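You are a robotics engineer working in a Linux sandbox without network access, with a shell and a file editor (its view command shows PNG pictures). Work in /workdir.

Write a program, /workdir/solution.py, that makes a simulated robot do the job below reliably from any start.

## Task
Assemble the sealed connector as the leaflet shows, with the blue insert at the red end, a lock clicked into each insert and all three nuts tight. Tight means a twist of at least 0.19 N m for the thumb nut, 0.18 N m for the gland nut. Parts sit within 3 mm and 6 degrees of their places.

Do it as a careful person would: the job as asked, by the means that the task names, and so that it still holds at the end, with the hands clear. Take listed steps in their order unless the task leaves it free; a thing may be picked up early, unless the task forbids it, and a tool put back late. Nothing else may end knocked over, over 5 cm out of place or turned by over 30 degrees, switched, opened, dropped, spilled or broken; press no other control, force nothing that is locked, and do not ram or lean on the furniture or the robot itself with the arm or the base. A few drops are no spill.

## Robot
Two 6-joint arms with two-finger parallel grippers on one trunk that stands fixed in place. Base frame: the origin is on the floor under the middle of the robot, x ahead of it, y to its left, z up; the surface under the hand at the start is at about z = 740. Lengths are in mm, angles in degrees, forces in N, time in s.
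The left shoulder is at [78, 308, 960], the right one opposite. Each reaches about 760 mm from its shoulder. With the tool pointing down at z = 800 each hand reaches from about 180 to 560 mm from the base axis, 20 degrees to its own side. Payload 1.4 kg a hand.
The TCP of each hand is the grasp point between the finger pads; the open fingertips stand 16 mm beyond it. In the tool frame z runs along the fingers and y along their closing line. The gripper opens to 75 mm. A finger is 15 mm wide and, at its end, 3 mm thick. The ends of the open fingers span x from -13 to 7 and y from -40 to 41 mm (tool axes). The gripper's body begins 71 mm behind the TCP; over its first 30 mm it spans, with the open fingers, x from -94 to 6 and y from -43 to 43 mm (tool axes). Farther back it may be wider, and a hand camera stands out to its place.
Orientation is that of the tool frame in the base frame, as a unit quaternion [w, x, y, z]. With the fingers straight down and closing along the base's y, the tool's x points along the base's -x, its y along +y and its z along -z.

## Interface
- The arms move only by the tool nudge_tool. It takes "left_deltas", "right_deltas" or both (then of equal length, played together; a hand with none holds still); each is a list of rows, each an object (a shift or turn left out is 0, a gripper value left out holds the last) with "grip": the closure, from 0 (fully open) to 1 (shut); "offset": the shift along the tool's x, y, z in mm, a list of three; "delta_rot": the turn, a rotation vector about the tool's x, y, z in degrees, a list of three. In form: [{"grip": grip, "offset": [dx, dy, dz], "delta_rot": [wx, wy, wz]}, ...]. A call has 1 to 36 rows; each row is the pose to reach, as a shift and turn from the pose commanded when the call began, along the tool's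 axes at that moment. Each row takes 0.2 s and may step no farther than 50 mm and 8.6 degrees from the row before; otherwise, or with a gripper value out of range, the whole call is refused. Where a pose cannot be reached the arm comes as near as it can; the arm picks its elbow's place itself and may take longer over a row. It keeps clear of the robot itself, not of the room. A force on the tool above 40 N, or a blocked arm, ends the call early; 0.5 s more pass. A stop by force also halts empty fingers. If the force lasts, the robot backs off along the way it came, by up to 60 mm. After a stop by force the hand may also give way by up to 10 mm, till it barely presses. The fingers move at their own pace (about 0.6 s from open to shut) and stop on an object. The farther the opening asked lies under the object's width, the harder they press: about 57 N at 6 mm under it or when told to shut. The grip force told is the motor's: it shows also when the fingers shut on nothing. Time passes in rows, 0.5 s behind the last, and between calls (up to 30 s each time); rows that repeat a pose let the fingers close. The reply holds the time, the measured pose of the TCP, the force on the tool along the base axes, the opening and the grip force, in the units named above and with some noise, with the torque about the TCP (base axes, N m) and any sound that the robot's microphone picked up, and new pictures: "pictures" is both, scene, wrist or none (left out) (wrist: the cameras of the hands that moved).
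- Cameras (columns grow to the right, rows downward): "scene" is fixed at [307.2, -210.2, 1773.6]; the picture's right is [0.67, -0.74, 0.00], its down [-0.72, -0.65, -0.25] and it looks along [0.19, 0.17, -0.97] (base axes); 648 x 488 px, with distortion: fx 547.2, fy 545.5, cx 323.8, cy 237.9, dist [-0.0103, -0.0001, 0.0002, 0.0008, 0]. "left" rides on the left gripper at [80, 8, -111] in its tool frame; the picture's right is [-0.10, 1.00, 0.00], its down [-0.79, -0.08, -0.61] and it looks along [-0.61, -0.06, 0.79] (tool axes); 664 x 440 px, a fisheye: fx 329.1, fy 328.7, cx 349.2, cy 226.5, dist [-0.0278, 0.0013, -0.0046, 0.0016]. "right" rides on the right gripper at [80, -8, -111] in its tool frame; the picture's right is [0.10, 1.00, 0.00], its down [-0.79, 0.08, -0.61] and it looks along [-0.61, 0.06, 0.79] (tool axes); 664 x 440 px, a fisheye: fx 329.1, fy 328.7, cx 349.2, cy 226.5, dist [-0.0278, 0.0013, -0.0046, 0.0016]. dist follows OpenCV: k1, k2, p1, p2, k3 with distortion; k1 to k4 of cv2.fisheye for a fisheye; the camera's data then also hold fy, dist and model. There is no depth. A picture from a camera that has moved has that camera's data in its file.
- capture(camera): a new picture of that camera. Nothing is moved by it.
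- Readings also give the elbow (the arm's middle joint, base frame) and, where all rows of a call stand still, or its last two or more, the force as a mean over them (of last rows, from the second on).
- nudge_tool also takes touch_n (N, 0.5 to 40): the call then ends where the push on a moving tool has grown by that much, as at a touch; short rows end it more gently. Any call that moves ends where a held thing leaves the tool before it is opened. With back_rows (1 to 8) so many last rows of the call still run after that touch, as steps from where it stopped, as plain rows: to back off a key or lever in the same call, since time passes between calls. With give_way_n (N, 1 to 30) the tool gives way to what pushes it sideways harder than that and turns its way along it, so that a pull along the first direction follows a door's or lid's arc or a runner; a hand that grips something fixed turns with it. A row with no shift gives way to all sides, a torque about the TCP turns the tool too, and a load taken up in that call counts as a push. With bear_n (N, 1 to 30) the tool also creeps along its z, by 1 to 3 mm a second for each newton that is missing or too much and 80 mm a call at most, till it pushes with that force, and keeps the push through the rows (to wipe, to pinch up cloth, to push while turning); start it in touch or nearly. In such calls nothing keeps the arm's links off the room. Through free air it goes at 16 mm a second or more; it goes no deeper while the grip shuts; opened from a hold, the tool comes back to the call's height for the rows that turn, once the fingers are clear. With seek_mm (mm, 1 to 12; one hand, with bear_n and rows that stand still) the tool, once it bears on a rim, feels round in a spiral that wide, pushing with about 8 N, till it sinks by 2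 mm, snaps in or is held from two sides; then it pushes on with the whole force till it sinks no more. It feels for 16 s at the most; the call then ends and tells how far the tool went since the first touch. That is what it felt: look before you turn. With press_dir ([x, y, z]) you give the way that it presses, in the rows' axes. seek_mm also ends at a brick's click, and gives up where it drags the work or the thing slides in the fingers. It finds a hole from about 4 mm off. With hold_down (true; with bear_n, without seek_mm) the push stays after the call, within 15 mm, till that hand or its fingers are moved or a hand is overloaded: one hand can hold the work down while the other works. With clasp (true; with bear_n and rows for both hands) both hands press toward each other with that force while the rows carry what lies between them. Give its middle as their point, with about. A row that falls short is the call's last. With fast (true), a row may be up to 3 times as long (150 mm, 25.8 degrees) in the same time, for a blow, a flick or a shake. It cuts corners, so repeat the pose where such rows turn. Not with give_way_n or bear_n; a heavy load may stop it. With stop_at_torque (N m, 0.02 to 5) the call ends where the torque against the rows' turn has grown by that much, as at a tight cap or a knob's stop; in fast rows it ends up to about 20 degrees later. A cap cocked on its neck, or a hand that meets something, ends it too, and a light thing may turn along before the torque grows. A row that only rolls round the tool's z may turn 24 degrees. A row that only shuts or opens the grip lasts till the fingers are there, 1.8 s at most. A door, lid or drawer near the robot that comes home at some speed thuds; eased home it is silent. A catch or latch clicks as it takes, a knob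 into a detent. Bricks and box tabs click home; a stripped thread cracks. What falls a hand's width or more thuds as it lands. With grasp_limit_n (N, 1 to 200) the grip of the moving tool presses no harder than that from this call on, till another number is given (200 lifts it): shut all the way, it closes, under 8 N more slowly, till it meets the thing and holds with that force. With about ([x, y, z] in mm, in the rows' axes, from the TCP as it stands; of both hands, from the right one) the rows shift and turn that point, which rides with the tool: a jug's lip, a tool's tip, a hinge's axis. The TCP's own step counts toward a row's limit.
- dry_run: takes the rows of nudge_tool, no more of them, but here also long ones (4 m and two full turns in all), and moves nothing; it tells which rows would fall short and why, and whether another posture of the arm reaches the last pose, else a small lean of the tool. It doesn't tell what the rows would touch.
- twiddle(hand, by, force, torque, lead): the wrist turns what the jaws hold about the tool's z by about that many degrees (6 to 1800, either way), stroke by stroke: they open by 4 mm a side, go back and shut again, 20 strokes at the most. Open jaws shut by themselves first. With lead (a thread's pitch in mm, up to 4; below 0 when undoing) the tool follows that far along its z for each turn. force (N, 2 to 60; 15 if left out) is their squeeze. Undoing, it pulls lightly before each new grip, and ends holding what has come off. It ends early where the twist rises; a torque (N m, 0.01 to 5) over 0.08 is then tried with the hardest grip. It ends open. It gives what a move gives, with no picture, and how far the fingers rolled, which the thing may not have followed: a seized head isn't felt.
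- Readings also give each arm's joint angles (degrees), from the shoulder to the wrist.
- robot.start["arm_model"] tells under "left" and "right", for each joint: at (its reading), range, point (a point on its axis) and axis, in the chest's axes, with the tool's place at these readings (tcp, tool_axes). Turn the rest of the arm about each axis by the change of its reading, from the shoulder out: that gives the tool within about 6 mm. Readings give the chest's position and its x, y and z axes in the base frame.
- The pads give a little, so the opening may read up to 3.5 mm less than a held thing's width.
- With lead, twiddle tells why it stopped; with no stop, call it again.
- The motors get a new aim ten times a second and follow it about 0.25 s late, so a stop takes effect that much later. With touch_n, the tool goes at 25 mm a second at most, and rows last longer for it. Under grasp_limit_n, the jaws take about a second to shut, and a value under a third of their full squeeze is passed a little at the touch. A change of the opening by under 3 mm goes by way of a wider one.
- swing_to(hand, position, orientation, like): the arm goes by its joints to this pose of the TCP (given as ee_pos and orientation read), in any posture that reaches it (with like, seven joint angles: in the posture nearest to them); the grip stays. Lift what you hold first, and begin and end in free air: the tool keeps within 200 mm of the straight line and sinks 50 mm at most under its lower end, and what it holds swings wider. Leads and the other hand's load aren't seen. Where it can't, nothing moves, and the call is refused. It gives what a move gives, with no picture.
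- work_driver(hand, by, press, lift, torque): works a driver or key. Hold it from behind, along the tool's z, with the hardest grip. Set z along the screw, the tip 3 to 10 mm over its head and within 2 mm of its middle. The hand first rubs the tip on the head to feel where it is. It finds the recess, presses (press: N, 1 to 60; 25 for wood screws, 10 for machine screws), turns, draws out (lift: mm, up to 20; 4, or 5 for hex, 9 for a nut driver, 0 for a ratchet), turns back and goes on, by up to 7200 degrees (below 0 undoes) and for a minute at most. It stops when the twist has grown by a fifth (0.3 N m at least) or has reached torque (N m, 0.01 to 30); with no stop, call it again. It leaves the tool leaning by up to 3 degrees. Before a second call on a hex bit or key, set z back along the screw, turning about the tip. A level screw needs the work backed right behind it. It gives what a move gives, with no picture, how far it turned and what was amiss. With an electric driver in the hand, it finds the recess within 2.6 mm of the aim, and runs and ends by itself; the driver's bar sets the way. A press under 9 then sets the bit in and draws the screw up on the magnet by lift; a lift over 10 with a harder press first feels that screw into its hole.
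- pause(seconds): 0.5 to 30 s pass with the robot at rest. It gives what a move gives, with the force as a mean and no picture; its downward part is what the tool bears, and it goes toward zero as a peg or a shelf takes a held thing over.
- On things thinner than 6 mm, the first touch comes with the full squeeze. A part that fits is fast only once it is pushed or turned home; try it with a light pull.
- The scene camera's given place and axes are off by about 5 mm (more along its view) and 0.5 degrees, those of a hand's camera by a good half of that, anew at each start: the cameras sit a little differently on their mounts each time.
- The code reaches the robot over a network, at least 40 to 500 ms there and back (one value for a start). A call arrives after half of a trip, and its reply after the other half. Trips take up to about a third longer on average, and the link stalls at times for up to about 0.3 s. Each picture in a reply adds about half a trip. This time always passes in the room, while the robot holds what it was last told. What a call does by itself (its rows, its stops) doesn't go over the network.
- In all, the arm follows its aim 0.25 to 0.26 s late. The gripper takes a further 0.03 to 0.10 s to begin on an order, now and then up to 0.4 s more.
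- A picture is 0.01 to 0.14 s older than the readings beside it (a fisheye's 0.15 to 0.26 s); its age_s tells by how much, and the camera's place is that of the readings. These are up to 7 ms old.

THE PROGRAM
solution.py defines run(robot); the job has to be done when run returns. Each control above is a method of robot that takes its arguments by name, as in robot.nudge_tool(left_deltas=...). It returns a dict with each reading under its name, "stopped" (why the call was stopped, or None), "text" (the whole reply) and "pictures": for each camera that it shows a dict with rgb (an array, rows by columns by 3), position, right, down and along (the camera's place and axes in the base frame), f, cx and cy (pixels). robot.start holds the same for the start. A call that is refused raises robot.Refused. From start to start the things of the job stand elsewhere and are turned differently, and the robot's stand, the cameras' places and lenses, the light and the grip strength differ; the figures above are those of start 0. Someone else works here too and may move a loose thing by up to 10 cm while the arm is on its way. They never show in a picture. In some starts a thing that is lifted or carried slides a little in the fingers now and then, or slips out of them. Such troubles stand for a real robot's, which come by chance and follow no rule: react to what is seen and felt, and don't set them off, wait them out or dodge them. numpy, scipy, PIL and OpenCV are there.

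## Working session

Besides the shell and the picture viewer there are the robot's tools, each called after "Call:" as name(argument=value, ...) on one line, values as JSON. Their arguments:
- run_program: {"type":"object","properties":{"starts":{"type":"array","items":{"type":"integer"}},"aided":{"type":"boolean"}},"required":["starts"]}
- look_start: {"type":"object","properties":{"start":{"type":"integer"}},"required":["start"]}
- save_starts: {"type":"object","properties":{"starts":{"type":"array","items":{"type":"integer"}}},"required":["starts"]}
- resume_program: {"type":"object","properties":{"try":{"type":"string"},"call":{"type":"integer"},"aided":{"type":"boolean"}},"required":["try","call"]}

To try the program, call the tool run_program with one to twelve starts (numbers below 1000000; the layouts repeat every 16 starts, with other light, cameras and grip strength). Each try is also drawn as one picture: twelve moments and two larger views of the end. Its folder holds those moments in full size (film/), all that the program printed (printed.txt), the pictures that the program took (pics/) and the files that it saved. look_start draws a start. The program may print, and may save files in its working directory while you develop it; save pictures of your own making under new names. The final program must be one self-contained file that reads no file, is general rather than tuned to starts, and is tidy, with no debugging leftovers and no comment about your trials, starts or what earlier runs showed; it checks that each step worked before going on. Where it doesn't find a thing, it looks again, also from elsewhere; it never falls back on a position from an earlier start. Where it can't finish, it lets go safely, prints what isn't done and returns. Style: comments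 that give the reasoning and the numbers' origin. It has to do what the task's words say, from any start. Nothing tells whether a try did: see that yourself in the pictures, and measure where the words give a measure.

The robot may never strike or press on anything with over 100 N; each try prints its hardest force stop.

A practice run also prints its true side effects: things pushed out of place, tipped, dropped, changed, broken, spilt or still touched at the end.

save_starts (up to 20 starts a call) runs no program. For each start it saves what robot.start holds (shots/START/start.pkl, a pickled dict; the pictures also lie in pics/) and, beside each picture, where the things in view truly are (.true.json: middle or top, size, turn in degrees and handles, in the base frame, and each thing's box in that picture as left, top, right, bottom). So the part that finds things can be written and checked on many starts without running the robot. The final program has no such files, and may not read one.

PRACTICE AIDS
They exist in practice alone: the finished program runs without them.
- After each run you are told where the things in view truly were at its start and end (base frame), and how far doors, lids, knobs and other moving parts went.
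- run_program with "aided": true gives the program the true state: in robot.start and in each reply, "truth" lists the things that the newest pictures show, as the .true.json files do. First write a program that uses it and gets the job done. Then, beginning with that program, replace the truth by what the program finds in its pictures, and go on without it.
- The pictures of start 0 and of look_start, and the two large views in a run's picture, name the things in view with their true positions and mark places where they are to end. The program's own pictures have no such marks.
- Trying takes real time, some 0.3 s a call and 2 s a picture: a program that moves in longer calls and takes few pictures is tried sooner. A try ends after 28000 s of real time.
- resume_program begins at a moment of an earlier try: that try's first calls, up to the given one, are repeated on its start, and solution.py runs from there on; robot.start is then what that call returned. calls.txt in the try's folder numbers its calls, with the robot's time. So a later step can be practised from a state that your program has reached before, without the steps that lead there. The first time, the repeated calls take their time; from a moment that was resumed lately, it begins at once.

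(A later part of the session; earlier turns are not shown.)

```bash
cd /workdir; sed -n 1000,1420p solution.py
```

```text
    corners = shape.corners
    points = np.vstack([corners, (corners + corners.mean(0)) / 2])
    shares = [view.shows(points, others).mean() for view in views]
    worth = [share ** 3 / norm(view.eye - corners.mean(0)) for share, view in zip(shares, views)]
    return [views[i] for i in np.argsort(worth)[::-1] if shares[i] > 0.6]


def guesses(views, kind, rest, others, top, count):
    """Where a part may rest: a patch of its colour is sharpest at about the height of its top faces."""
    shape = kind.shape.at(rest)
    height = heights(shape.at(shift(*GROUND[100, 100])))
    for tint in kind.tints:
        plan = stain(views, tint, 0.9 * height[height > 0].mean(), others)
        yield from (pose @ rest for pose in patches(plan, top, shape, count))


def search(views, kind, others, top=True, count=1, doubt=3.0, fallen=False, weigh=lambda merit, _: merit):
    """(merit, part) for each likely part of a kind, best first: patches of its colour, then their edges.

    Where it may have fallen, every way up is tried, for a wrong one can fit well too.
    """
    found = []
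    for rank, rest in enumerate(kind.rests if fallen else kind.rests[:kind.usual]):
        perch = kind.perch * (lean(rest) == 0)
        rest, earlier = raised(rest, perch / 2), len(found) * fallen
        for guess in guesses(views, kind, rest, others, top, count + 4 + 2 * fallen):
            certain = [part for merit, part in apart(found[earlier:]) if merit > CERTAIN]
            if len(certain) >= count:
                break
            if any(norm((part.middle - apply(guess, kind.middle))[:2]) < 20 for part in certain):
                continue
            trials = [(*examine(view, kind, guess, others, doubt, turned=True), view)
                      for view in clearest(views, kind.shape.at(guess), others)[:3]]
            if trials:
                part = Part(kind, triangulate(kind, trials))
                afloat = abs(part.pose[2, 3] - TABLE - rest[2, 3]) - perch / 2 - 1.3 * doubt
                merit = np.mean(sorted(trial[0] for trial in trials)[-2:]) - 0.025 * np.clip(afloat, 0, 12)
                found.append((weigh(merit - 0.03 * (rank >= kind.usual), part), part))
    return apart(found)


def apart(found):
    """Of finds that share a place, the best."""
    kept = []
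    for merit, part in sorted(found, key=lambda pair: -pair[0]):
        if all(norm(part.middle - other.middle) > 18 for _, other in kept):
            kept.append((merit, part))
    return kept


def carve(views, others):
    """How high unknown things stand over each cell: all space but that through which bare table shows.

    With the light glancing off it, wood can pass for table; so one picture in four has to agree.
    """
    ground, levels = GROUND[::2, ::2], np.arange(2, 60, 4)
    votes = np.zeros(levels.shape + ground.shape[:2] + (2,), int)
    for view in views:
        bare = view.coloured(BARE) > 0
        known = view.blind | view.cover(others, 7)
        marks = np.dstack([cv2.erode((bare & ~view.blind).astype(np.uint8), disc(2)), ~bare & ~known])
        for i, level in enumerate(levels):
            votes[i] += lookup(marks, view.project(ground + [0, 0, level])) > 0
    height = 4.0 * np.cumprod(votes[..., 1] > 3 * votes[..., 0], 0).sum(0)
    height = np.kron(height, np.ones((2, 2))).astype(np.float32)
    return cv2.dilate(cv2.erode(height, np.ones((3, 3))), np.ones((5, 5)))


def face_red_end(shell, views):
    """The shell's edges are the same either way round; its red end is to be the one at -x."""
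    def redness(pose):
        end = apply(pose, [(-82, y, 2) for y in range(-24, 25, 4)])
        return sum(lookup(cv2.dilate(view.coloured(RED), disc(2)), view.project(end))[view.shows(end)].sum()
                   for view in views)
    shell.pose = max(shell.pose, shell.pose @ turn(0, 0, 180), key=redness)


def glimpses(views):
    """Before calibration pictures disagree by centimetres, so each is searched for the shell alone."""
    return [(*pair, view) for view in views for pair in search([view], SHELL, Shape(), doubt=6)[:1]]


def lacking(kind, parts):
    return sum(needed is kind for needed, _ in STEPS) - sum(part.kind is kind for part in parts)


def take_stock(arms, views):
    """The shell, the loose parts and the table. The shell calibrates the arms; each part refines that."""
    found = sorted((glimpse for glimpse in glimpses(views) if glimpse[0] > SURE), key=lambda g: -g[0])
    found = [glimpse for glimpse in found if gap(glimpse[1].pose, found[0][1].pose)[0] < 70]
    if len(found) < 3:
        raise Setback("the shell was not found")
    shell = Part(SHELL, on_table(*found[0][1].pose[:2, 3], heading(found[0][1].pose)))
    sightings, parts = [], []
    for _, part, view in found:
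        pose = part.pose @ turn(0, 0, 180 * (gap(part.pose, shell.pose)[1] > 90))
        sightings.append(Sighting(view, shell, Fit([view], SHELL.shape, pose, [5, 5, 5, 3, 3, 3])))
    calibrate(arms, views, sightings)
    top = table_top(views)
    kinds = [HOOD] + INSERTS + [GLAND_NUT, GASKET, THUMB_NUT, LOCK]   # the plainest first
    for enough, kind in itertools.product((CLEAR, SURE), kinds):   # doubtful ones when the rest is known
        count, others = lacking(kind, parts), together([shell] + parts)
        if not count:
            continue
        new = search(views, kind, others, top, count)
        new = [part for merit, part in new[:count] if merit > enough]
        for part in new:
            for view in clearest(views, part.shape, others)[:6 * (lean(part.pose) < 4 and not kind.perch)]:
                fit = locate(view, kind.shape, part.pose, [3, 3, 3, 0.7, 0.7, 1.5], others=others)
                sightings += [Sighting(view, part, fit)] * (fit.score > 0.65)
        parts += new
        calibrate(arms, views, sightings, 3)
    face_red_end(shell, views)
    return shell, parts, top


# ---------------------------------------------------------------- planning
FINGER_SKIN = {side: np.vstack([shape.corners, Shape(shape.solids[:1]).skin(4),
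                                Shape(shape.solids[1:]).skin(10)]) for side, shape in FINGER.items()}
PALM_SKIN = (PALM + CAMERA).skin(12)
TIPS = FINGER[1].corners[FINGER[1].corners[:, 2] > 0]
# What meets the table first when the hand leans. The camera's size is a guess, so it gets 5 mm more.
HEELS = np.vstack([corner for corner in fingers(FULL_OPENING).corners if corner[2] < 0]
                  + [PALM.corners, CAMERA.corners + [3.5, 0, 3.5]])
HOVER = 45.0   # from this far above a grip the camera sees the whole part past the fingers
STEEP = -0.49   # the tool leans by 60 degrees at most, or the camera would meet the table


def hand_skin(opening):
    return np.vstack([skin + [0, side * opening / 2, 0] for side, skin in FINGER_SKIN.items()] + [PALM_SKIN])


def cells(points):
    index = ((points[..., :2] - CORNER) / CELL).round().astype(int)
    return tuple(np.moveaxis(np.clip(index, 0, np.array(CELLS) - 1), -1, 0))


def heights(shape):
    height = np.zeros(CELLS, np.float32)
    for _, corners in shape.solids:
        layer = np.zeros_like(height)
        outline = ((corners[:, :2] - CORNER)[:, ::-1] * 16 / CELL).astype(np.int32)
        cv2.fillConvexPoly(layer, cv2.convexHull(outline), float(corners[:, 2].max() - TABLE), shift=4)
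        height = np.maximum(height, layer)
    return height


class Relief:
    """How high things stand over the table. Nothing overhangs, so whatever is clear of the relief
    can also be reached from straight above."""

    MARGINS, WEIGHTS = (2, 4, 8, 14), np.array([2.0, 0.4, 0.08, 0.02])

    def __init__(self, height):
        self.grown = np.stack([cv2.dilate(height, disc(int(margin / CELL))) for margin in self.MARGINS], -1)

    def depth(self, points, headroom=0.0):
        """How deep the points dip into the relief when that is widened by each of the margins."""
        top = self.grown[cells(points)]
        return np.maximum((top > 0) * (top + headroom + TABLE - points[:, 2:]), 0).max(0)

    def crowding(self, points):
        return np.minimum(self.depth(points), 12) @ self.WEIGHTS

    def hindrance(self, part, grip):
        """The crowding of a grip, and how far things reach into the camera's view of the part before it."""
        T = part.pose @ grip.pose
        top = part.middle * [1, 1, 2] - [0, 0, part.lowest]
        sight = np.linspace(top, apply(raised(T, HOVER), CAMERA.corners.mean(0) + [30, 0, 0]), 30)
        return self.crowding(apply(T, grip.skin)) + min(self.depth(sight)[0], 12)


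class Grip:
    """A way to hold a part: the tool's pose in the part's frame, and its angle to the part's axis."""

    def __init__(self, pose, width, pitch, rank):
        self.pose, self.width, self.pitch, self.rank = pose, width, pitch, rank
        self.opening = min(FULL_OPENING, width + 14)   # 7 mm a side: twice what a close look errs by
        self.skin = hand_skin(self.opening)


def grips(part):
    """The ways to take a part as it lies: from above, with the closing line about level.

    For one that has fallen over there is little room between the table and the leaning hand. So
    the angles are finer, and the grip may go up by a quarter of the part's height.
    """
    kind, ground, quarter = part.kind, min(part.lowest, TABLE + 8) + 0.7, quarters(part.pose)
    floor = kind.floor * (1, 0.85, 0)[quarter]
    spare = min(4, np.ptp(part.shape.corners[:, 2]) / 4) * (quarter > 0)
    holds = [(shift(*pad) @ turn(0, 0, yaw), width) for yaw, width, pad in kind.holds]
    if quarter == 1:   # one that lies may also be taken from end to end
        holds.append((shift(*kind.middle) @ turn(90, 0, 0), kind.size[2]))
    for rank, (pad, width) in enumerate(holds):
        for flip, angle in itertools.product((0, 180), np.arange(-180, 180, 2.5 if quarter else 5)):
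            G = pad @ frame(downward(flip, angle)) @ shift(*-PAD)
            T, pitch = part.pose @ G, round(180 - lean(G))
            if T[2, 2] > STEEP or abs(T[2, 1]) > 0.4 or angle % 5 and T[2, 2] < -0.8:
                continue
            T = part.pose @ raised(G, max(0, floor - apply(G, TIPS)[:, 2].min()))
            T = raised(T, max(0, ground - apply(T, TIPS)[:, 2].min()))
            T = raised(T, np.clip(0.1 - clearance(T), 0, spare))
            G = inv(part.pose) @ T
            if clears(T) and kind.shape.distance(apply(G, PALM_SKIN)).min() > 4:
                yield Grip(G, width, pitch, rank / len(holds) * (kind.turns != ROUND))


def clearance(T):
    """How much more than the 3 mm that heights err by the hand's heels keep from the table."""
    return apply(T, HEELS)[:, 2].min() - TABLE - 3


def clears(T):
    return T[2, 2] <= STEEP and clearance(T) > 0


def stances(kind, quarter):
    """The poses over the origin in which a part stands (0), lies (1) or is upside down (2)."""
    return [rest for rest in kind.rests if quarters(rest) == quarter]


def lands(T):
    """Whether a part that the hand at T sets down reaches the table before the hand does."""
    return clears(T) and apply(T, TIPS)[:, 2].min() > TABLE - 1


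def raises(grip, kind, quarter):
    """Whether a part can be set down a quarter turn nearer to upright with that grip."""
    return any(lands(raised(rest, TABLE) @ turn(0, 0, yaw) @ grip.pose)
               for rest in stances(kind, quarter - 1) for yaw in kind.turns)


def strain(arm, T, lift):
    """What it costs an arm to come down to T from lift above it; infinite where it can't."""
    slack = arm.slack(T) if clears(T) else 0
    slack = min(slack, arm.slack(raised(T, lift))) if slack >= 4 else 0
    return 25 / slack + ((180 - lean(T)) / 30) ** 2 if slack >= 4 else math.inf


Move = collections.namedtuple("Move", "cost arm grip goal")


def cheapest(picks, goals, surcharge):
    """The best pairing of a pick (cost, arm, grip) with one of that arm's goals (cost, pose).

    Both come cheapest first, so that most pairs need no look.
    """
    best = Move(math.inf, None, None, None)
    for cost, arm, grip in picks:
        for extra, goal in goals[arm]:
            if cost + extra >= best.cost:
                break
            total = cost + extra + strain(arm, goal @ grip.pose, 70)
            if total < best.cost:
                best = min(best, Move(total + surcharge(grip, goal), arm, grip, goal), key=lambda m: m.cost)
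    return best


# ---------------------------------------------------------------- looking round
SIGHT = np.array([-0.33, 0.0, 0.94])   # in the tool frame: the middle of what the fingers leave in view


class Bench:
    """What is known of the table and the things on it, and the looking that keeps it known."""

    def __init__(self, robot):
        self.arms = [Arm(robot, side) for side in ("left", "right")]
        self.shell, self.parts, self.hold = None, [], None
        self.clutter = np.zeros(CELLS, np.float32)
        self.top, self.home, self.main, self.parked = None, None, None, set()
        self.failed, self.refuted, self.chance = [], [], np.random.default_rng(0)

    def things(self, *but):
        held = self.hold and self.hold.part
        return [part for part in [self.shell] + self.parts if part not in (None, held, *but)]

    def relief(self, *but):
        return Relief(np.maximum(heights(together(self.things(*but))), self.clutter))

    def block(self, shape, height):
        """Note that something of that height stands where the shape does."""
        self.clutter = np.maximum(self.clutter, np.float32(height * (heights(shape) > 0)))

    def load(self, arm):
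        """What the hand holds, in its own frame."""
        hold = self.hold
        return hold.part.kind.shape.at(hold.pose) if hold and hold.arm is arm else Shape()

    def travel(self, arm, T, **options):
        for other in set(self.arms) - {arm}:
            self.park(other)
        self.parked.discard(arm)
        self.fly(arm, T, **options)

    def park(self, arm):
        """Beside the robot, out of the other arm's way."""
        if arm not in self.parked:
            self.fly(arm, frame(downward(0), (270, -430 * arm.sign, 985)))
            self.parked.add(arm)

    def fly(self, arm, T, **options):
        """Up, across and down. Lifts fall some 6 mm short and loads sag, hence the wide headroom."""
        points = hand_skin(max(arm.opening, options.get("opening", 0)))
        points, relief = np.vstack([points, self.load(arm).skin(10)]), self.relief()

        def over(P, height):
            P = raised(P, max(0, TABLE + height - apply(P, points)[:, 2].min()))
            return P if arm.slack(P) > 2 else arm.within_reach(P)

        for height in (35, 55, 80, 115, 140):
            A, B = over(arm.pose, height), over(T, height)
            poses = arm.arc(A, B, 15)
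            way = np.vstack([apply(P, points) for P in poses])
            if (not relief.depth(way, 28).any() and way[:, 2].min() > TABLE + 20
                    and min(map(arm.slack, poses)) > 0):
                break
        arm.aim = arm.reading
        up = arm.arc(arm.pose, A, 25) + [A]   # the fingers may still be round something, so they wait
        if not arm.follow(up + arm.arc(A, B) + [B] + arm.arc(B, T, 25), wait=len(up), **options):
            raise Setback(f"the {arm.side} arm was stopped on its way")

    def look(self, arm, point, distance=290, yaw=0, roll=0):
        """A list with a picture of a point, from as steeply above as the arm can; empty if it can't."""
        bearing, load = math.degrees(math.atan2(*(point - arm.base)[1::-1])), self.load(arm)
        points = np.vstack([hand_skin(FULL_OPENING), load.skin(10)])
        for pitch in range(-10, 50, 5):
            R = rot(0, 0, bearing) @ rot(0, -pitch, 0) @ rot(roll, 0, 0) @ downward(yaw)
            sight, T = R @ SIGHT, frame(R, point - R @ (arm.mount[:3, 3] + distance * SIGHT))
            lift = max(0, TABLE + STUD_TOP + 25 - apply(T, points)[:, 2].min())
            T = shift(*sight * lift / min(sight[2], -0.3)) @ T
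            if arm.slack(T) > 10:
                self.travel(arm, T, look=True, **{} if load.solids else {"opening": FULL_OPENING})
                view = arm.picture()
                view.load = load
                view.place()
                return [view]
        return []

    def sweep(self, arm, distance=290):
        """Pictures of the arm's half of the table, never twice from quite the same places."""
        spots = np.array([(320, 230), (310, 60), (440, 50), (440, 230), (560, 220), (560, 60)])
        return [view for x, y in spots + self.chance.uniform(-15, 15, spots.shape)
                for view in self.look(arm, np.array([x, -y * arm.sign, TABLE]), distance)]

    def circle(self, arm, point):
        """Pictures of a point in postures that differ enough to tell the arm's errors apart."""
        return [view for yaw, roll in ((-75, 0), (0, 22), (0, -22), (75, 0))
                for view in self.look(arm, point, 240, yaw, roll)]

    def survey(self):
        """Calibrate the arms and find everything."""
        self.shell, self.parts, self.main, views = None, [], None, []
        for arm in self.arms:
            own = self.sweep(arm)
            find_mount(arm, own)
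            arm.table_colour = table_colour(own)
            views += own
        guess = max(glimpses(views), key=lambda glimpse: glimpse[0], default=None)
        if guess:
            views += [view for arm in self.arms[::-1] for view in self.circle(arm, guess[1].pose[:3, 3])]
        self.shell, self.parts, self.top = take_stock(self.arms, views)
        self.home, self.clutter = self.shell.pose[:3, 3], carve(views, together(self.things()))
        for kind in dict(STEPS):   # what is missed now could be knocked over later
            with contextlib.suppress(Setback):
                while lacking(kind, self.parts):
                    self.parts.append(self.hunt(kind))
        # The arm on the side of the hood and nuts does the fitting.
        late = [part.middle for part in self.parts if part.kind in dict(COVERS + NUTS)]
        self.main = min(self.arms, key=lambda arm: sum(norm(place - arm.base) for place in late))

    def hunt(self, kind, lost=None):
        """Look for a part that is not where it was or was never seen: round about, then everywhere."""
        fell = not lost or lost.lowest > TABLE + 20

        def rounds():
            if lost:
                spot = np.r_[lost.middle[:2], TABLE]
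                arm = min(self.arms, key=lambda arm: norm(spot - arm.base) - 120 * (arm not in self.parked))
                near = fell | (np.linalg.norm(GROUND - spot, axis=2) < 140)   # others move things by 100 mm
                yield [view for yaw in (-70, 0, 70) for view in self.look(arm, spot, 250, yaw)], near, SURE + 0.1
                yield self.look(arm, spot, 330) + self.look(arm, spot, 220, 0, 25), near, SURE + 0.1
            yield [view for arm in self.arms for view in self.sweep(arm, self.chance.uniform(230, 290))], 1, SURE

        def weigh(merit, part):
            """Only a fall turns a part right over. Each close look that refuted a find halves its lead."""
            merit -= 0.1 * (quarters(part.pose) == 2 and not fell)
            refutals = sum(other.kind.name == kind.name and norm(other.middle - part.middle) < 20
                           and quarters(other.pose) == quarters(part.pose) for other in self.refuted)
            return min(merit, SURE + (merit - SURE) / 2 ** refutals)

        views, others = [], together(self.things(lost))
        where = self.top * np.where(self.clutter > 0, np.float32(0.6), 1)   # less likely among the clutter
        for more, zone, enough in rounds():
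            views += more
            found = search(views, kind, others, where * zone, fallen=bool(self.main), weigh=weigh) if views else []
            if found and found[0][0] > enough:
                part = found[0][1]
                if kind.name == SHELL.name:
                    face_red_end(part, views)
                self.clutter[room(heights(part.shape) > 0) < 6] = 0
                return part
        raise Setback(f"no {kind.name} was found")

    def find_again(self, part):
        try:
            part.pose, part.doubted = self.hunt(part.kind, part).pose, True
        except Setback:
            self.parts = [other for other in self.parts if other is not part]
            raise


# ---------------------------------------------------------------- picking and placing
# With the tool upright an arm reaches 470 mm from its first axis; some of that is kept in hand.
NEAREST, HANDY, FARTHEST = 280.0, 420.0, 450.0
FOREMOST = STAND[0] + 140   # the camera stands out by 94 mm, and farther when the hand leans
GANGWAY = 10.0   # least room round a part that is set down
BERTH = 32.0   # more between a nut and the shell, for the finished connector reaches up to the palm


def berth(a, b):
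    return BERTH * any(one.name == SHELL.name and other in dict(NUTS) for one, other in ((a, b), (b, a)))
```

```bash
cd /workdir; sed -n 1420,1760p solution.py
```

```text
    return BERTH * any(one.name == SHELL.name and other in dict(NUTS) for one, other in ((a, b), (b, a)))


def bear(arm, T, force, sink=0.0, most=20.0):
    """Aim ever deeper under T till the hand pushes with that force. Returns how deep."""
    while arm.force[2] < force and sink < most:
        sink += 3 if force > 8 else 1.5
        if not arm.follow([raised(T, -sink)] * 2):
            break
    return sink


def scattered(spots, costs):
    """The indices of the cheapest spots, one to a 40 mm square: the hand needs room there too."""
    order = np.argsort(costs)
    firsts = np.unique(spots[order, :2] // 40, axis=0, return_index=True)[1]
    return order[np.sort(firsts)[:24]]


class Hold:
    """A part in a hand; pose is the part's in the tool frame."""

    def __init__(self, arm, part, grip, pose):
        self.arm, self.part, self.grip, self.pose = arm, part, grip, pose

    def tool(self, place):
        return place @ inv(self.pose)

    @property
    def place(self):
        return self.arm.pose @ self.pose

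    @property
    def firm(self):
        return abs(self.arm.opening - self.grip.width + 1.5) < 3.5   # the pads give by up to 3.5 mm


class Carrier(Bench):
    """Moves parts about the table."""

    def radius(self, points, arm=None):
        return np.linalg.norm(points[..., :2] - (arm or self.main).base[:2], axis=-1)

    def ill_luck(self, T):
        """A tool pose that has failed before is tried again only if there is nothing better."""
        return 6 * sum(np.less(gap(T, failed), (15, 25)).all() for failed in self.failed)

    def remoteness(self, points):
        """By how far points miss the zone in which the main arm works freely with the tool upright."""
        radii = self.radius(points)
        return np.maximum.reduce([0 * radii, radii - HANDY, NEAREST - radii, FOREMOST - points[..., 0]])

    def hardship(self, part, *but):
        return min((pick[0] for pick in self.picks(part, *but)), default=math.inf)

    def picks(self, part, *but):
        """All the ways to take a part, as (cost, arm, grip), cheapest first."""
        relief, picks = self.relief(part, *but), []
        for grip in grips(part):
            T = part.pose @ grip.pose
            cost = grip.rank + relief.hindrance(part, grip) + self.ill_luck(T)
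            picks += [(cost + strain(arm, T, HOVER), arm, grip) for arm in self.arms]
        return sorted((pick for pick in picks if pick[0] < math.inf), key=lambda pick: pick[0])

    def sites(self, part, quarter, keep_clear):
        """For each arm, where it might set a part down in easy reach of the main arm, as (cost, pose).

        The shell may claim the place of loose parts, at the cost of moving them aside first.
        Where a part is left lying, what the next grip on it costs counts too.
        """
        kind, relief = part.kind, self.relief(part)
        anchors = [(x, 0, 0) for x in STUDS] if part is self.shell else [(0, 0, 0)]
        fixed, rooms = room((self.clutter > 0) | (room(~self.top) < 4)), []
        for other in self.things(part) + list(keep_clear):
            free = room(heights(other.shape) > 0) - berth(kind, other.kind)
            if part is self.shell and other not in keep_clear:
                rooms.append((3 + other.kind.size.max() / 10 + self.hardship(other), free))
            else:
                fixed = np.minimum(fixed, free)
        rooms.append((math.inf, fixed))
        spots = GROUND[::5, ::5][fixed[::5, ::5] > GANGWAY]
        goals = {arm: [] for arm in self.arms}
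        for rest in stances(kind, quarter):
            next_grips = [grip for grip in grips(Part(kind, raised(rest, TABLE))) if raises(grip, kind, quarter)]
            for T in (turn(0, 0, yaw) @ rest for yaw in ROUND):
                tread = cells(spots[:, None] + np.unique(apply(T, kind.tread) // 5 * [5, 5, 0] + 2.5, axis=0))
                remote = self.remoteness(spots[:, None] + apply(T, anchors))
                cost = ((remote / 12) ** 2 + 99 * (remote > FARTHEST - HANDY - 5)).sum(1)
                for price, free in rooms:
                    clear = free[tread].min(1)
                    cost += np.where(clear < GANGWAY, price, np.maximum(0, 30 - clear) / 8)
                for arm in self.arms:
                    total = cost + (np.maximum(0, self.radius(spots, arm) - FARTHEST) / 40) ** 2
                    for i in scattered(spots, total):
                        goal = shift(*spots[i]) @ T
                        ahead = self.access(Part(kind, goal), next_grips, relief) if quarter else 0
                        goals[arm] += [(total[i] + ahead, goal @ turn(0, 0, yaw))
                                       for yaw in (kind.turns if quarter else [0])]
        return {arm: sorted(goals[arm], key=lambda goal: goal[0]) for arm in self.arms}

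    def access(self, part, choice, relief):
        efforts = [(min(strain(arm, part.pose @ grip.pose, HOVER) for arm in self.arms), grip) for grip in choice]
        return min((effort + relief.hindrance(part, grip) for effort, grip in efforts if effort < math.inf),
                   default=math.inf)

    def staging(self, part, picks, keep_clear=()):
        """The cheapest way to set a part down where the main arm can take it.

        The hand leans by 45 degrees either way, so one that has fallen over comes up by a quarter
        turn a move. Where it lies too badly for that, it is first laid down elsewhere.
        """
        relief, quarter = self.relief(part), quarters(part.pose)

        def surcharge(grip, goal):
            T = goal @ grip.pose
            return relief.crowding(apply(T, grip.skin)) + self.ill_luck(T) if lands(T) else math.inf

        def best(choice, quarter):
            return cheapest(choice[:80], self.sites(part, quarter, keep_clear), surcharge)

        if not quarter:
            return best(picks, 0)
        steep = [pick for pick in picks if raises(pick[2], part.kind, quarter)]
        move = best(steep, quarter - 1)
        effort = steep[0][0] if move.cost < math.inf else math.inf
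        if effort > 12:
            other = best(picks, quarter)
            if other.cost + 5 < effort:
                return other
        return move

    def pick(self, part, move):
        """Take a part. Returns False, the part's place brought up to date, if it lay elsewhere."""
        if move.cost == math.inf:
            raise Setback(f"neither hand can move the {part.kind.name}")
        arm, grip = move.arm, move.grip
        self.failed.append(part.pose @ grip.pose)
        self.travel(arm, raised(part.pose @ grip.pose, HOVER), opening=grip.opening, look=True)
        before, doubted, grounded = part.pose, part.doubted, quarters(part.pose) or part.lowest < TABLE + 4
        if not self.confirm(part, arm.picture()) or np.greater(gap(before, part.pose), (10, 10)).any():
            if not doubted:   # a second miss may be down to the posture
                self.failed.pop()
            return False
        T = self.failed[-1] = part.pose @ grip.pose
        down = arm.line(raised(T, 24)) and arm.line(raised(T, 6), pace=9) and arm.line(T, pace=3, rest=1)
        if grounded and apply(T, TIPS)[:, 2].min() < part.lowest + 2:   # the tips feel for the table
            bear(arm, T, 3, most=6)
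            T = raised(T, np.clip(arm.pose[2, 3] - T[2, 3], -5, 5))
        miss = untwist(inv(T) @ arm.pose)
        hold = Hold(arm, part, grip, shift(-miss[0], 0, -miss[2]) @ inv(grip.pose))
        if down and norm(miss[:3]) < 5:
            arm.stay(1, opening=0)
            arm.stay(2)
        if not hold.firm:
            arm.stay(1, opening=grip.opening)
            arm.line(raised(arm.pose, HOVER))
            part.pose = raised(part.pose, before[2, 3] - part.pose[2, 3])   # the rest was this posture's sag
            raise Setback(f"the fingers did not close on the {part.kind.name}")
        self.failed.pop()
        self.hold = hold
        if part.kind.perch and not grounded:   # its holder stays
            self.block(part.shape, part.pose[2, 3] - TABLE)
        arm.line(raised(arm.pose, 30), pace=10, look=True)
        self.watch(arm.picture(), 0.1)
        return True

    def confirm(self, part, view):
        """Whether a close picture shows the part about where it was; if not, it is hunted for."""
        merit, pose = examine(view, part.kind, part.pose, together(self.things(part)))
        there = merit > (SURE if part.doubted or part is self.shell else CLEAR)
        if there:
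            part.pose, part.doubted = pose, False
        else:
            self.refuted += [copy.copy(part)] * part.doubted
            self.find_again(part)
        return there

    def watch(self, view, lead=0.3):
        """Measure how the held part sits in the fingers: it may have slid, or be gone.

        Seen end on, a part shows its tilt poorly. So a slide counts only if it fits better by
        lead, which has to be more where the edges of the shell lie behind it.
        """
        hold = self.hold
        shape, guess, axes = hold.part.kind.shape, view.hand @ hold.pose, view.hand[:3, :3]
        still = locate(view, shape, guess, [1.2, 0.7, 1.2, 0.7, 1.2, 0.7], axes)
        slid = locate(view, shape, guess, [3, 1, 3, 1, 6, 1], axes)
        fit = slid if slid.score > still.score + lead else still
        if not hold.firm or fit.score < 0.4:
            raise Setback(f"the {hold.part.kind.name} has slipped")
        hold.pose = inv(view.hand) @ fit.pose

    def put(self, goal):
        hold, arm = self.hold, self.hold.arm
        self.failed.append(hold.tool(goal))
        self.travel(arm, hold.tool(raised(goal, 40)), look=True)
        self.watch(arm.picture())
        free = all(arm.line(hold.tool(raised(goal, height)), pace) and hold.place[2, 3] < goal[2, 3] + height + 4.5
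                   for height, pace in ((22, 9), (10, 6), (5, 3)))
        if free:   # the table's height is known to some 3 mm; the soft joints take up the rest
            arm.follow([hold.tool(raised(goal, z)) for z in (3, 1.5, 0, -1.5, -3, -3)])
            bear(arm, hold.tool(goal), 5, 3, 9)
        over = hold.place[2, 3] - goal[2, 3]
        if over > 7.5:   # a stretched arm's heights err by up to that
            if over > 12:
                self.block(hold.part.kind.shape.at(goal), over + 5)
            raise Setback(f"the place for the {hold.part.kind.name} is not free")
        hold.part.pose = shift(*(hold.place - goal)[:2, 3], 0) @ goal
        self.failed.pop()
        self.confirm(hold.part, self.release(HOVER))

    def release(self, lift):
        """Take the push off first, or the hand would spring forward as it opens. Returns a picture."""
        arm, grip = self.hold.arm, self.hold.grip
        arm.follow([arm.pose] * 2)
        arm.stay(1, opening=grip.opening)
        self.hold = None
        arm.line(raised(arm.pose, lift), pace=12, look=True)
        return arm.picture()

    def stage(self, part, keep_clear=()):
        move = self.staging(part, self.picks(part), keep_clear)
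        if self.pick(part, move):
            self.put(move.goal)

    def bring_shell(self, leniency):
        """The shell goes where it stands level and the main arm can work on it with the tool upright."""
        shell = self.shell
        for _ in range(12):
            studs = apply(shell.pose, [(x, 0, 0) for x in STUDS])
            if lean(shell.pose) > 2.5 + leniency / 4:
                self.block(shell.shape, 1)
            elif self.remoteness(studs).max() < FARTHEST - HANDY + leniency:
                return
            move = self.staging(shell, self.picks(shell))
            if move.cost < math.inf:
                site = Part(SHELL, move.goal)
                free = room(heights(site.shape) > 0)
                in_the_way = [part for part in self.parts if free[heights(part.shape) > 0].min()
                              < GANGWAY + berth(SHELL, part.kind) - 2 * CELL]
                if in_the_way:
                    self.stage(min(in_the_way, key=self.hardship), [site])
                    continue
            if self.pick(shell, move):
                self.put(move.goal)
                self.home = shell.pose[:3, 3]
        raise Setback("the shell could not be brought into reach")

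    def free_hand(self):
        """After a setback: set down what is still held, or find what was dropped."""
        hold = self.hold
        if hold and not hold.firm:
            self.hold, hold.part.pose = None, hold.place
            self.find_again(hold.part)
        elif hold:
            grip = Grip(inv(hold.pose), hold.grip.width, hold.grip.pitch, 0)
            move = self.staging(hold.part, [(0, hold.arm, grip)])
            if move.cost == math.inf:
                raise Setback(f"there is no place for the {hold.part.kind.name}")
            self.put(move.goal)


# ---------------------------------------------------------------- fitting
# The arms are good to about 1 mm, but inserts and locks have 0.3 mm of play. So they go in as a
# person would put them in blind: one corner first, slid into the hole's corner, then set upright.
# half: half widths of the body; nose: length of the narrower tip; depth: how far it goes in;
# tilt and margin: lean, and distance from the walls at first, along x and y; dip: first depth.
Entry = collections.namedtuple("Entry", "half nose depth tilt margin dip")
INSERT_ENTRY = Entry((9.42, 14.89), 2.6, 20.0, (16, 12), (2.0, 2.0), 4.0)
LOCK_ENTRY = Entry((2.4, 9.7), 2.0, 10.5, (18, 12), (1.6, 2.0), 2.5)
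PUSH, HARD_PUSH = 15.0, 28.0   # N: a lock mostly takes at 5 N; calls stop at 40
# start: height of a nut's foot over its seat where its thread takes; firm: the twist to read, in N m.
# A thumb nut's twist rises by 0.01 N m a degree. The gland nut's rises to 0.22, and then it is home.
# The readings err by up to 0.15 N m, hence the margins over the 0.19 and 0.18 that are asked for.
Thread = collections.namedtuple("Thread", "start pitch firm")
THREADS = {THUMB_NUT: Thread(6.0, 1.0, 0.35), GLAND_NUT: Thread(5.0, 1.5, 0.48)}
STROKE = 156.0   # degrees of a stroke: the wrist rolls 236 in all, the rest is for tightening


def cornered(entry, side, beyond, z, lean_x=1.0, lean_y=1.0):
    """A plug's pose from its hole's rim, with its leading corner beyond the hole's by that much."""
    corner = np.multiply(side, entry.half)
    return (shift(*corner + np.multiply(side, beyond), z) @ turn(-side[1] * entry.tilt[1] * lean_y, 0, 0)
            @ turn(0, side[0] * entry.tilt[0] * lean_x, 0) @ shift(*-corner, -entry.nose))


def settle(arm, T, **options):
    """Friction leaves each joint short; coming to T always from the same side makes that repeat."""
    q, run_up = arm.joints(T)[0], np.array([1, -1, -1, 1, 1.2, 1.5])
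    arm.aim, start = arm.reading, arm.place_of(q + run_up)
    arm.follow(arm.arc(arm.pose, start, 15) + [start, arm.place_of(q + run_up / 2), T, T], **options)


class Job(Carrier):
    proud = 0.0   # how far the nut that was put on last still stands over its seat

    def assemble(self):
        """Returns what is left undone."""
        tasks = [("find the parts", self.survey)]
        for kind, seat in STEPS:
            if kind is GASKET:
                tasks.append(("click the locks home", self.latch))
            tasks.append((f"fit the {kind.name}", functools.partial(self.fit, kind, seat)))
            if kind in THREADS:
                tasks.append((f"tighten the {kind.name}", functools.partial(self.screw, kind, seat)))
        while tasks and self.persist(*tasks[0], 8, self.recover):
            del tasks[0]
        self.persist("set down what is held", self.free_hand, 3)
        self.persist("let go", lambda: self.hold and self.release(HOVER), 2)
        for arm in self.arms:
            self.persist(f"withdraw the {arm.side} arm", functools.partial(self.park, arm), 2)
        return [name for name, _ in tasks]

    def persist(self, name, task, attempts, recover=None):
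        for attempt in range(attempts):
            try:
                if attempt and recover and self.main:
                    recover()
                task()
                return True
            except (Setback, ValueError, self.arms[0].robot.Refused) as trouble:
                print(f"{name}: {trouble}")
        return False

    def recover(self):
        if self.hold and self.hold.part.kind.name in (SHELL.name, HOOD.name):   # too large to look past
            self.free_hand()
        for view in self.look(self.hold.arm if self.hold else self.main, self.shell.pose[:3, 3], 250):
            self.confirm(self.shell, view)
        self.free_hand()

    def astray(self, kind, seat):
        """The parts that an earlier attempt has left over a seat."""
        return [part for part in self.parts
                if part.kind is kind and norm((part.pose - self.shell.pose @ seat)[:2, 3]) < 12]

    def fit(self, kind, seat):
        loose, plug = THREADS[kind].start if kind in THREADS else 0, kind in dict(PLUGS)
        part, views = next((part for part in self.astray(kind, seat) if not part.doubted), None), []
        if part:   # it gets a second look before it is taken out again
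            part.doubted = True
```

```bash
cd /workdir; sed -n 1760,2100p solution.py
```

```text
            part.doubted = True
        else:
            self.fetch(kind, seat)
            part = self.hold.part
            (self.plug if plug else self.thread)(seat)
            part.pose, part.doubted = self.hold.place, False
            views = [self.release(90 if kind in dict(COVERS) else 35)]
        proud = self.inspect(views, kind, seat, loose)
        if plug and proud > 1.5:
            proud = self.inspect([self.press(kind, seat)], kind, seat)
        if proud > loose + 2.5:
            part.pose = self.shell.pose @ raised(seat, proud)
            raise Setback(f"the {kind.name} stands {proud:.0f} mm too high")
        if kind is THUMB_NUT and proud < -2:   # only so does it slide down the thread, rim first
            part.pose = self.shell.pose @ seat @ kind.rests[1]
            raise Setback(f"the {kind.name} is upside down")
        self.parts.remove(part)
        self.proud = loose
        if not loose:
            self.join(kind, seat)

    def latch(self):
        """While fewer locks have been heard to take than there are, each in turn is pressed."""
        seats = [seat for kind, seat in PLUGS if kind is LOCK]
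        for seat in seats + seats[::-1]:
            if sum(arm.clicks for arm in self.arms) >= len(seats):
                return
            self.see_shell(self.press(LOCK, seat))
        print("Not every lock was heard to click, but each has twice been pressed home.")

    def join(self, kind, seat):
        whole = self.shell.kind = copy.copy(self.shell.kind)
        whole.shape, whole.tint, whole.holds = whole.shape + kind.shape.at(seat), MIXED, SHELL.holds[:3]

    def fetch(self, kind, seat):
        """Take a part so that it can go to its seat; one that lies badly is first set down elsewhere."""
        for detours in range(10):
            astray = self.astray(kind, seat)
            if not astray:   # with loose parts on it, the shell is moved only if there is no other way
                self.bring_shell(12 * (kind in (HOOD, THUMB_NUT, GLAND_NUT)))
            if not any(part.kind is kind for part in self.parts):
                self.parts.append(self.hunt(kind))
            choices = [(part, self.picks(part)) for part in astray or self.parts if part.kind is kind]
            part, picks, move = min(((*choice, self.fitting(kind, seat, choice[1])) for choice in choices),
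                                    key=lambda choice: (choice[2].cost, choice[1][0][0] if choice[1] else math.inf))
            if move.cost > 20 and not astray and self.hardship(part) > self.hardship(part, self.shell) + 15:
                self.stage(self.shell, self.parts)   # the connector keeps the hand from the part
                continue
            detour = self.staging(part, picks) if move.cost > 8 else move
            direct = move.cost <= detour.cost + 8 + 3 * detours
            if self.pick(part, move if direct else detour):
                if direct:
                    self.hold.pose = self.hold.pose @ turn(0, 0, heading(self.shell.pose) - heading(move.goal))
                    return
                self.put(detour.goal)
        raise Setback(f"no good grip on the {kind.name} was found")

    def fitting(self, kind, seat, picks):
        """The cheapest way straight to the seat. Plugs want an upright hand across their length."""
        shell, plug = self.shell, kind in dict(PLUGS)

        def surcharge(grip, goal):
            if min(self.leeway(goal @ grip.pose, width) for width in (grip.width + 2, grip.opening)) < 0.3:
                return math.inf
            return (max(0, grip.pitch - (10 if plug else 25)) / 4) ** 2 + 40 * plug * grip.rank

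        goals = [shell.pose @ seat @ turn(0, 0, yaw) for yaw in kind.turns]
        return cheapest(picks, {arm: [(4 * (arm is not self.main), goal) for goal in goals] for arm in self.arms},
                        surcharge)

    def leeway(self, T, opening, load=np.zeros((0, 3))):
        """How far the hand at T keeps from the connector, whose studs could pass between its points."""
        T = inv(self.shell.pose) @ T
        studs = apply(inv(T), [(x, 0, STUD_TOP) for x in STUDS])
        return min(self.shell.kind.shape.distance(apply(T, np.vstack([hand_skin(opening), load]))).min(),
                   (fingers(opening) + PALM + CAMERA).distance(studs).min() - 5)

    def see_shell(self, view, others=Shape(), added=Shape()):
        level = on_table(*self.shell.pose[:2, 3], heading(self.shell.pose))
        fits = []
        for slide in (4, 9):   # it slides on the table when a plug is pushed into a corner
            fits.append(locate(view, self.shell.kind.shape + added, level,
                               [slide, slide, 2.5, 0.7, 0.7, slide / 2], others=others))
            if fits[-1].score > 0.65:   # a fit that is one wall off can reach 0.6
                break
        best = max(fits, key=lambda fit: fit.score)
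        if best.score < 0.5:
            raise Setback("the shell is not where it was")
        self.shell.pose = best.pose

    def measure(self):
        """Part and shell in one picture: the arm's errors drop out of the way from one to the other."""
        view = self.hold.arm.picture()
        self.watch(view)
        self.see_shell(view, self.load(self.hold.arm).at(view.hand))

    def inspect(self, views, kind, seat, likely=0.0):
        """How far a part stands over its seat. Where the pictures given leave doubt, more are taken."""
        shell = self.shell
        more = (view for yaw in (50, -50) for view in self.look(self.main, (shell.pose @ seat)[:3, 3], 200, yaw))
        for view in itertools.chain(views, more):
            with contextlib.suppress(Setback):   # the part may hide the shell, so both are first fitted as one
                self.see_shell(view, added=kind.shape.at(raised(seat, likely)))
                fit = max((Fit([view], kind.shape, shell.pose @ raised(seat, height), [0.3, 0.3, 3, 0.7, 0.7, 0.5],
                               axes=shell.pose[:3, :3], others=shell.shape, windows=(3.5, 2.5, 2, 1.5))
                           for height in range(0, 18, 3)), key=lambda fit: fit.score)
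                if fit.score > 0.5:
                    return (inv(shell.pose @ seat) @ fit.pose)[2, 3]
        raise Setback(f"the {kind.name} is not at its seat")

    def plug(self, seat):
        hold, arm, kind = self.hold, self.hold.arm, self.hold.part.kind
        entry = LOCK_ENTRY if kind is LOCK else INSERT_ENTRY
        rim, inside, body = raised(seat, entry.depth), -np.array(entry.margin), kind.shape.skin(4)

        def tool(side, *how):
            return hold.tool(self.shell.pose @ rim @ cornered(entry, side, *how))

        def place():
            """Of the plug's tip, from the middle of the hole's rim."""
            return (inv(self.shell.pose @ rim) @ hold.place)[:3, 3]

        def awkward(side):
            T = tool(side, inside, -entry.dip)
            home = apply(inv(self.shell.pose), self.home)[:2]   # the shell is dragged toward the corner
            leeway = self.leeway(T, arm.opening + 1, apply(hold.pose, body[body[:, 2] > 12]))
            return strain(arm, T, 25) - side @ home / 20 + 99 * (leeway < 1)

        def enter(side, dip):
            """Dip the corner, slide it into the hole's, and stand up about one wall, then the other."""
            # The aim goes 7 to 9 mm beyond the walls, which takes the 2 to 3 N that friction eats.
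            shares = (0.8, 0.6, 0.4, 0.2, 0, -0.15, -0.15)
            moves = ([tool(side, inside, z) for z in np.linspace(4, -dip, 5)[1:]]
                     + [tool(side, inside + (7 - inside) * min(1, i / 7), -dip) for i in range(1, 9)],
                     [tool(side, (9 - 2 * k, 7), k - dip - 1, k, 1) for k in shares[:-1]],
                     [tool(side, (7 + 2 * k, 9 - 2 * k), k - dip - 2, -0.1, k) for k in shares])
            if not all(map(arm.follow, moves)):
                return False
            before = self.shell.pose
            self.shell.pose = before @ shift(*place()[:2], 0)   # the shell has slid along
            arm.follow([tool(side, (2, 2), -dip - 2, 0, 0)] + [tool(side, (0, 0), -dip - 3, 0, 0)] * 2)
            if place()[2] + entry.nose < -dip - 1:
                return True
            self.shell.pose = between(before, self.shell.pose, 0.25)   # or the plug has, over the rim
            return False

        sides = sorted(np.array([(1, 1), (1, -1), (-1, 1), (-1, -1)]), key=awkward)
        best, other = sides[0], sides[1 if awkward(sides[1]) < 20 else 0]
        self.travel(arm, tool(best, inside, 18))
        for side, deeper in zip((best, best, other, best, other, best), itertools.cycle((0, 1.5, 2.5))):
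            arm.line(tool(side, inside, 14), look=True)
            self.measure()
            settle(arm, tool(side, inside, 5), look=True)
            self.measure()
            settle(arm, tool(side, inside, 4))
            dip, clicks = entry.dip + deeper, arm.clicks
            if enter(side, dip):
                T, sink = tool(side, (0, 0), -dip - 3, 0, 0), max(0, entry.depth - entry.nose - dip - 7)
                arm.follow([raised(T, -z) for z in np.linspace(0, sink, 4)[1:]])
                sink = bear(arm, T, PUSH, sink, sink + 20)
                if kind is LOCK and arm.clicks <= clicks:
                    bear(arm, T, HARD_PUSH - 5, sink, sink + 6)
                if kind is not LOCK or arm.clicks > clicks or place()[2] > -entry.depth - 7:
                    return   # a lock that sinks too far without a click has missed its slot
            arm.line(raised(arm.pose, 16 - place()[2]), pace=5)
        raise Setback(f"the {kind.name} does not go in")

    def press(self, kind, seat):
        """Push a plug home with the shut fingertips. Returns a picture."""
        arm, top = self.main, self.shell.pose @ raised(seat, kind.size[2] + 16)
        yaws = range(0, 360, 90 if kind is LOCK else 180)   # lengthwise the tips would enter an insert's slot
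        T = min((top @ frame(downward(yaw)) @ shift(-PAD[0], 0, 0) for yaw in yaws),
                key=lambda T: strain(arm, T, 40) + 99 * (self.leeway(raised(T, 8), 0) < 4))
        self.travel(arm, raised(T, 25), opening=0)
        arm.line(raised(T, 15), pace=5)
        bear(arm, raised(T, 15), HARD_PUSH, most=36)
        arm.follow([raised(T, 5), raised(T, 15)])
        arm.line(raised(T, 30), opening=50, rest=2, look=True)
        return arm.picture()

    def thread(self, seat):
        """Lower the held part over the studs or the hood's neck, where it has about 1 mm of play."""
        hold, arm, kind = self.hold, self.hold.arm, self.hold.part.kind
        top = COVERS[1][1][2, 3] + HOOD.size[2] if kind is GLAND_NUT else STUD_TOP
        end = seat[2, 3] - 3 + (THREADS[kind].start if kind in THREADS else 0)

        def tool(z, y=0):
            return hold.tool(self.shell.pose @ shift(seat[0, 3], y, z))

        def place():
            return (inv(self.shell.pose) @ hold.place)[:3, 3] - [seat[0, 3], 0, 0]

        def sight():
            if kind is HOOD:   # it hides the shell under it, so look from either side and take the mean
                seen = []
                for y in [y for y in (65, -65) if arm.slack(tool(top + 20, y)) > 2] or [0]:
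                    self.travel(arm, tool(top + 20, y), look=True)
                    self.measure()
                    seen.append(self.shell.pose)
                self.shell.pose = between(seen[0], seen[-1], 0.5)
                self.travel(arm, tool(top + 20))
                settle(arm, tool(top + 4))
            else:
                self.travel(arm, tool(top + 18), look=True)
                self.measure()
                settle(arm, tool(top + 4), look=True)
                self.measure()

        for attempt in range(8):
            sight()
            # What looking leaves of the errors repeats, so later attempts go round the place seen.
            self.shell.pose = self.shell.pose @ shift(*rot(0, 0, 137.5 * attempt) @ [1.2 * (attempt > 1), 0, 0])
            for _ in range(3):
                settle(arm, tool(top + 4))
                if norm(place()[:2]) < 0.7:
                    break
            aim = top + 4
            while aim > end and (place()[2] < aim + 2.3 or arm.force[2] < 2):
                step = min(aim - end, 12 if end + 12 < aim < 58 else 3)   # the studs thicken at about 67
                aim -= step
                arm.follow([tool(aim + step / 2), tool(aim), tool(aim)])
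            if hold.firm and place()[2] > end + 5.5:
                arm.seek(7 if attempt % 2 else 4)
            if hold.firm and place()[2] < end + 5.5:
                self.shell.pose = self.shell.pose @ shift(*place()[:2], 0)   # it slides along
                return
            arm.line(raised(arm.pose, top + 20 - place()[2]), pace=8)
            if not hold.firm:
                break
        raise Setback(f"the {kind.name} does not go down")

    def screw(self, kind, seat):
        """Turn a nut down stroke by stroke and tighten it.

        The hand bears on the nut meanwhile, so that the table's friction holds the connector still.
        """
        arm, opening, thread = self.main, kind.size[0] + 14, THREADS[kind]

        def upright(shell, yaw):
            return shell @ raised(seat, self.proud + kind.floor + 17) @ frame(downward(yaw))

        def follow_shell():
            self.see_shell(arm.picture(), added=kind.shape.at(raised(seat, self.proud)))

        first = min(range(0, 360, 2), key=lambda yaw: abs(arm.joints(upright(self.shell.pose, yaw))[0][5] + 100))
        # What calibration leaves of the arm's errors changes with the roll, so look at three rolls.
        seen = []
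        for share in (1, 0.5, 0):
            T = raised(upright(self.shell.pose, first - STROKE * share), 14)
            if seen:
                arm.aim = arm.reading
                arm.follow(arm.arc(arm.pose, T), look=True)
            else:
                self.travel(arm, T, opening=opening, look=True)
            follow_shell()
            seen.append(self.shell.pose @ seat)
        drift = np.polyfit((1, 0.5, 0), [untwist(inv(seen[-1]) @ pose) for pose in seen], 2)

        def tool(share):
            error = seat @ twist([share * share, share, 0] @ drift) @ inv(seat)
            return upright(self.shell.pose @ error, first - STROKE * share)

        def turned():
            angle = first - heading(inv(self.shell.pose) @ arm.pose @ frame(downward(0).T))
            return ((angle + 60) % 360 - 60) / STROKE

        arm.line(tool(0), pace=7)
        sink, tight = 0.0, False
        for _ in range(round(1.5 * 360 * thread.start / thread.pitch / STROKE)):
            arm.line(tool(0), opening=opening)
            arm.follow([tool(0)], opening=0)
            if abs(arm.opening - kind.size[0] + 1.5) > 3.5:
                arm.stay(1, opening=opening)
                raise Setback(f"the fingers did not close on the {kind.name}")
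            sink = max(0, sink - 2)
            arm.follow([raised(tool(0), -sink * share) for share in (0.5, 1, 1)])
            sink = bear(arm, tool(0), 13, sink)
            rows = 36 if self.proud < thread.pitch else 20   # slowly near the end, as a stop takes effect late
            free = arm.send([raised(tool(share), -sink - 0.5 * share) for share in np.arange(1, rows + 1) / rows],
                            stop_at_torque=0.15)
            tight = not free and self.tighten(tool, turned(), sink, thread.firm)
            share = turned()
            arm.follow([arm.pose, tool(share)])
            arm.follow([tool(share)], opening=opening)
            self.proud = max(0, self.proud - thread.pitch * share * STROKE / 360)
            arm.send([tool(back) for back in np.linspace(share, 0, 12)[1:]] + [tool(0)], fast=True, look=True)
            if tight:
                break
            follow_shell()
        if not tight or self.inspect([arm.picture()], kind, seat, self.proud) > 2:
            raise Setback(f"the {kind.name} does not get tight at its seat")
        self.join(kind, seat)

    def tighten(self, tool, share, sink, firm):
        """On from the first resistance in small steps, bearing down harder, till the twist is firm.

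        As a second proof the nut has to go on by 26 degrees, unless it is plainly home before.
        """
        arm, twists = self.main, [0.0]
        arm.follow([raised(tool(share), -sink)] * 2)
        sink = bear(arm, tool(share), 25, sink, 24)
        for angle in range(2, 90, 2):
            T = tool(share + angle / STROKE)
            if arm.slack(T) < 1 or not arm.follow([raised(T, -sink)] * 2):
                break
            twists.append(arm.torque)
            if twists[-1] > 0.55 or angle >= 26 and min(twists[-2:]) > firm:
                return True
        return False


def run(robot):
    undone = Job(robot).assemble()
    print("Not done: " + "; ".join(undone) if undone else "The connector is assembled and its nuts are tight.")
```

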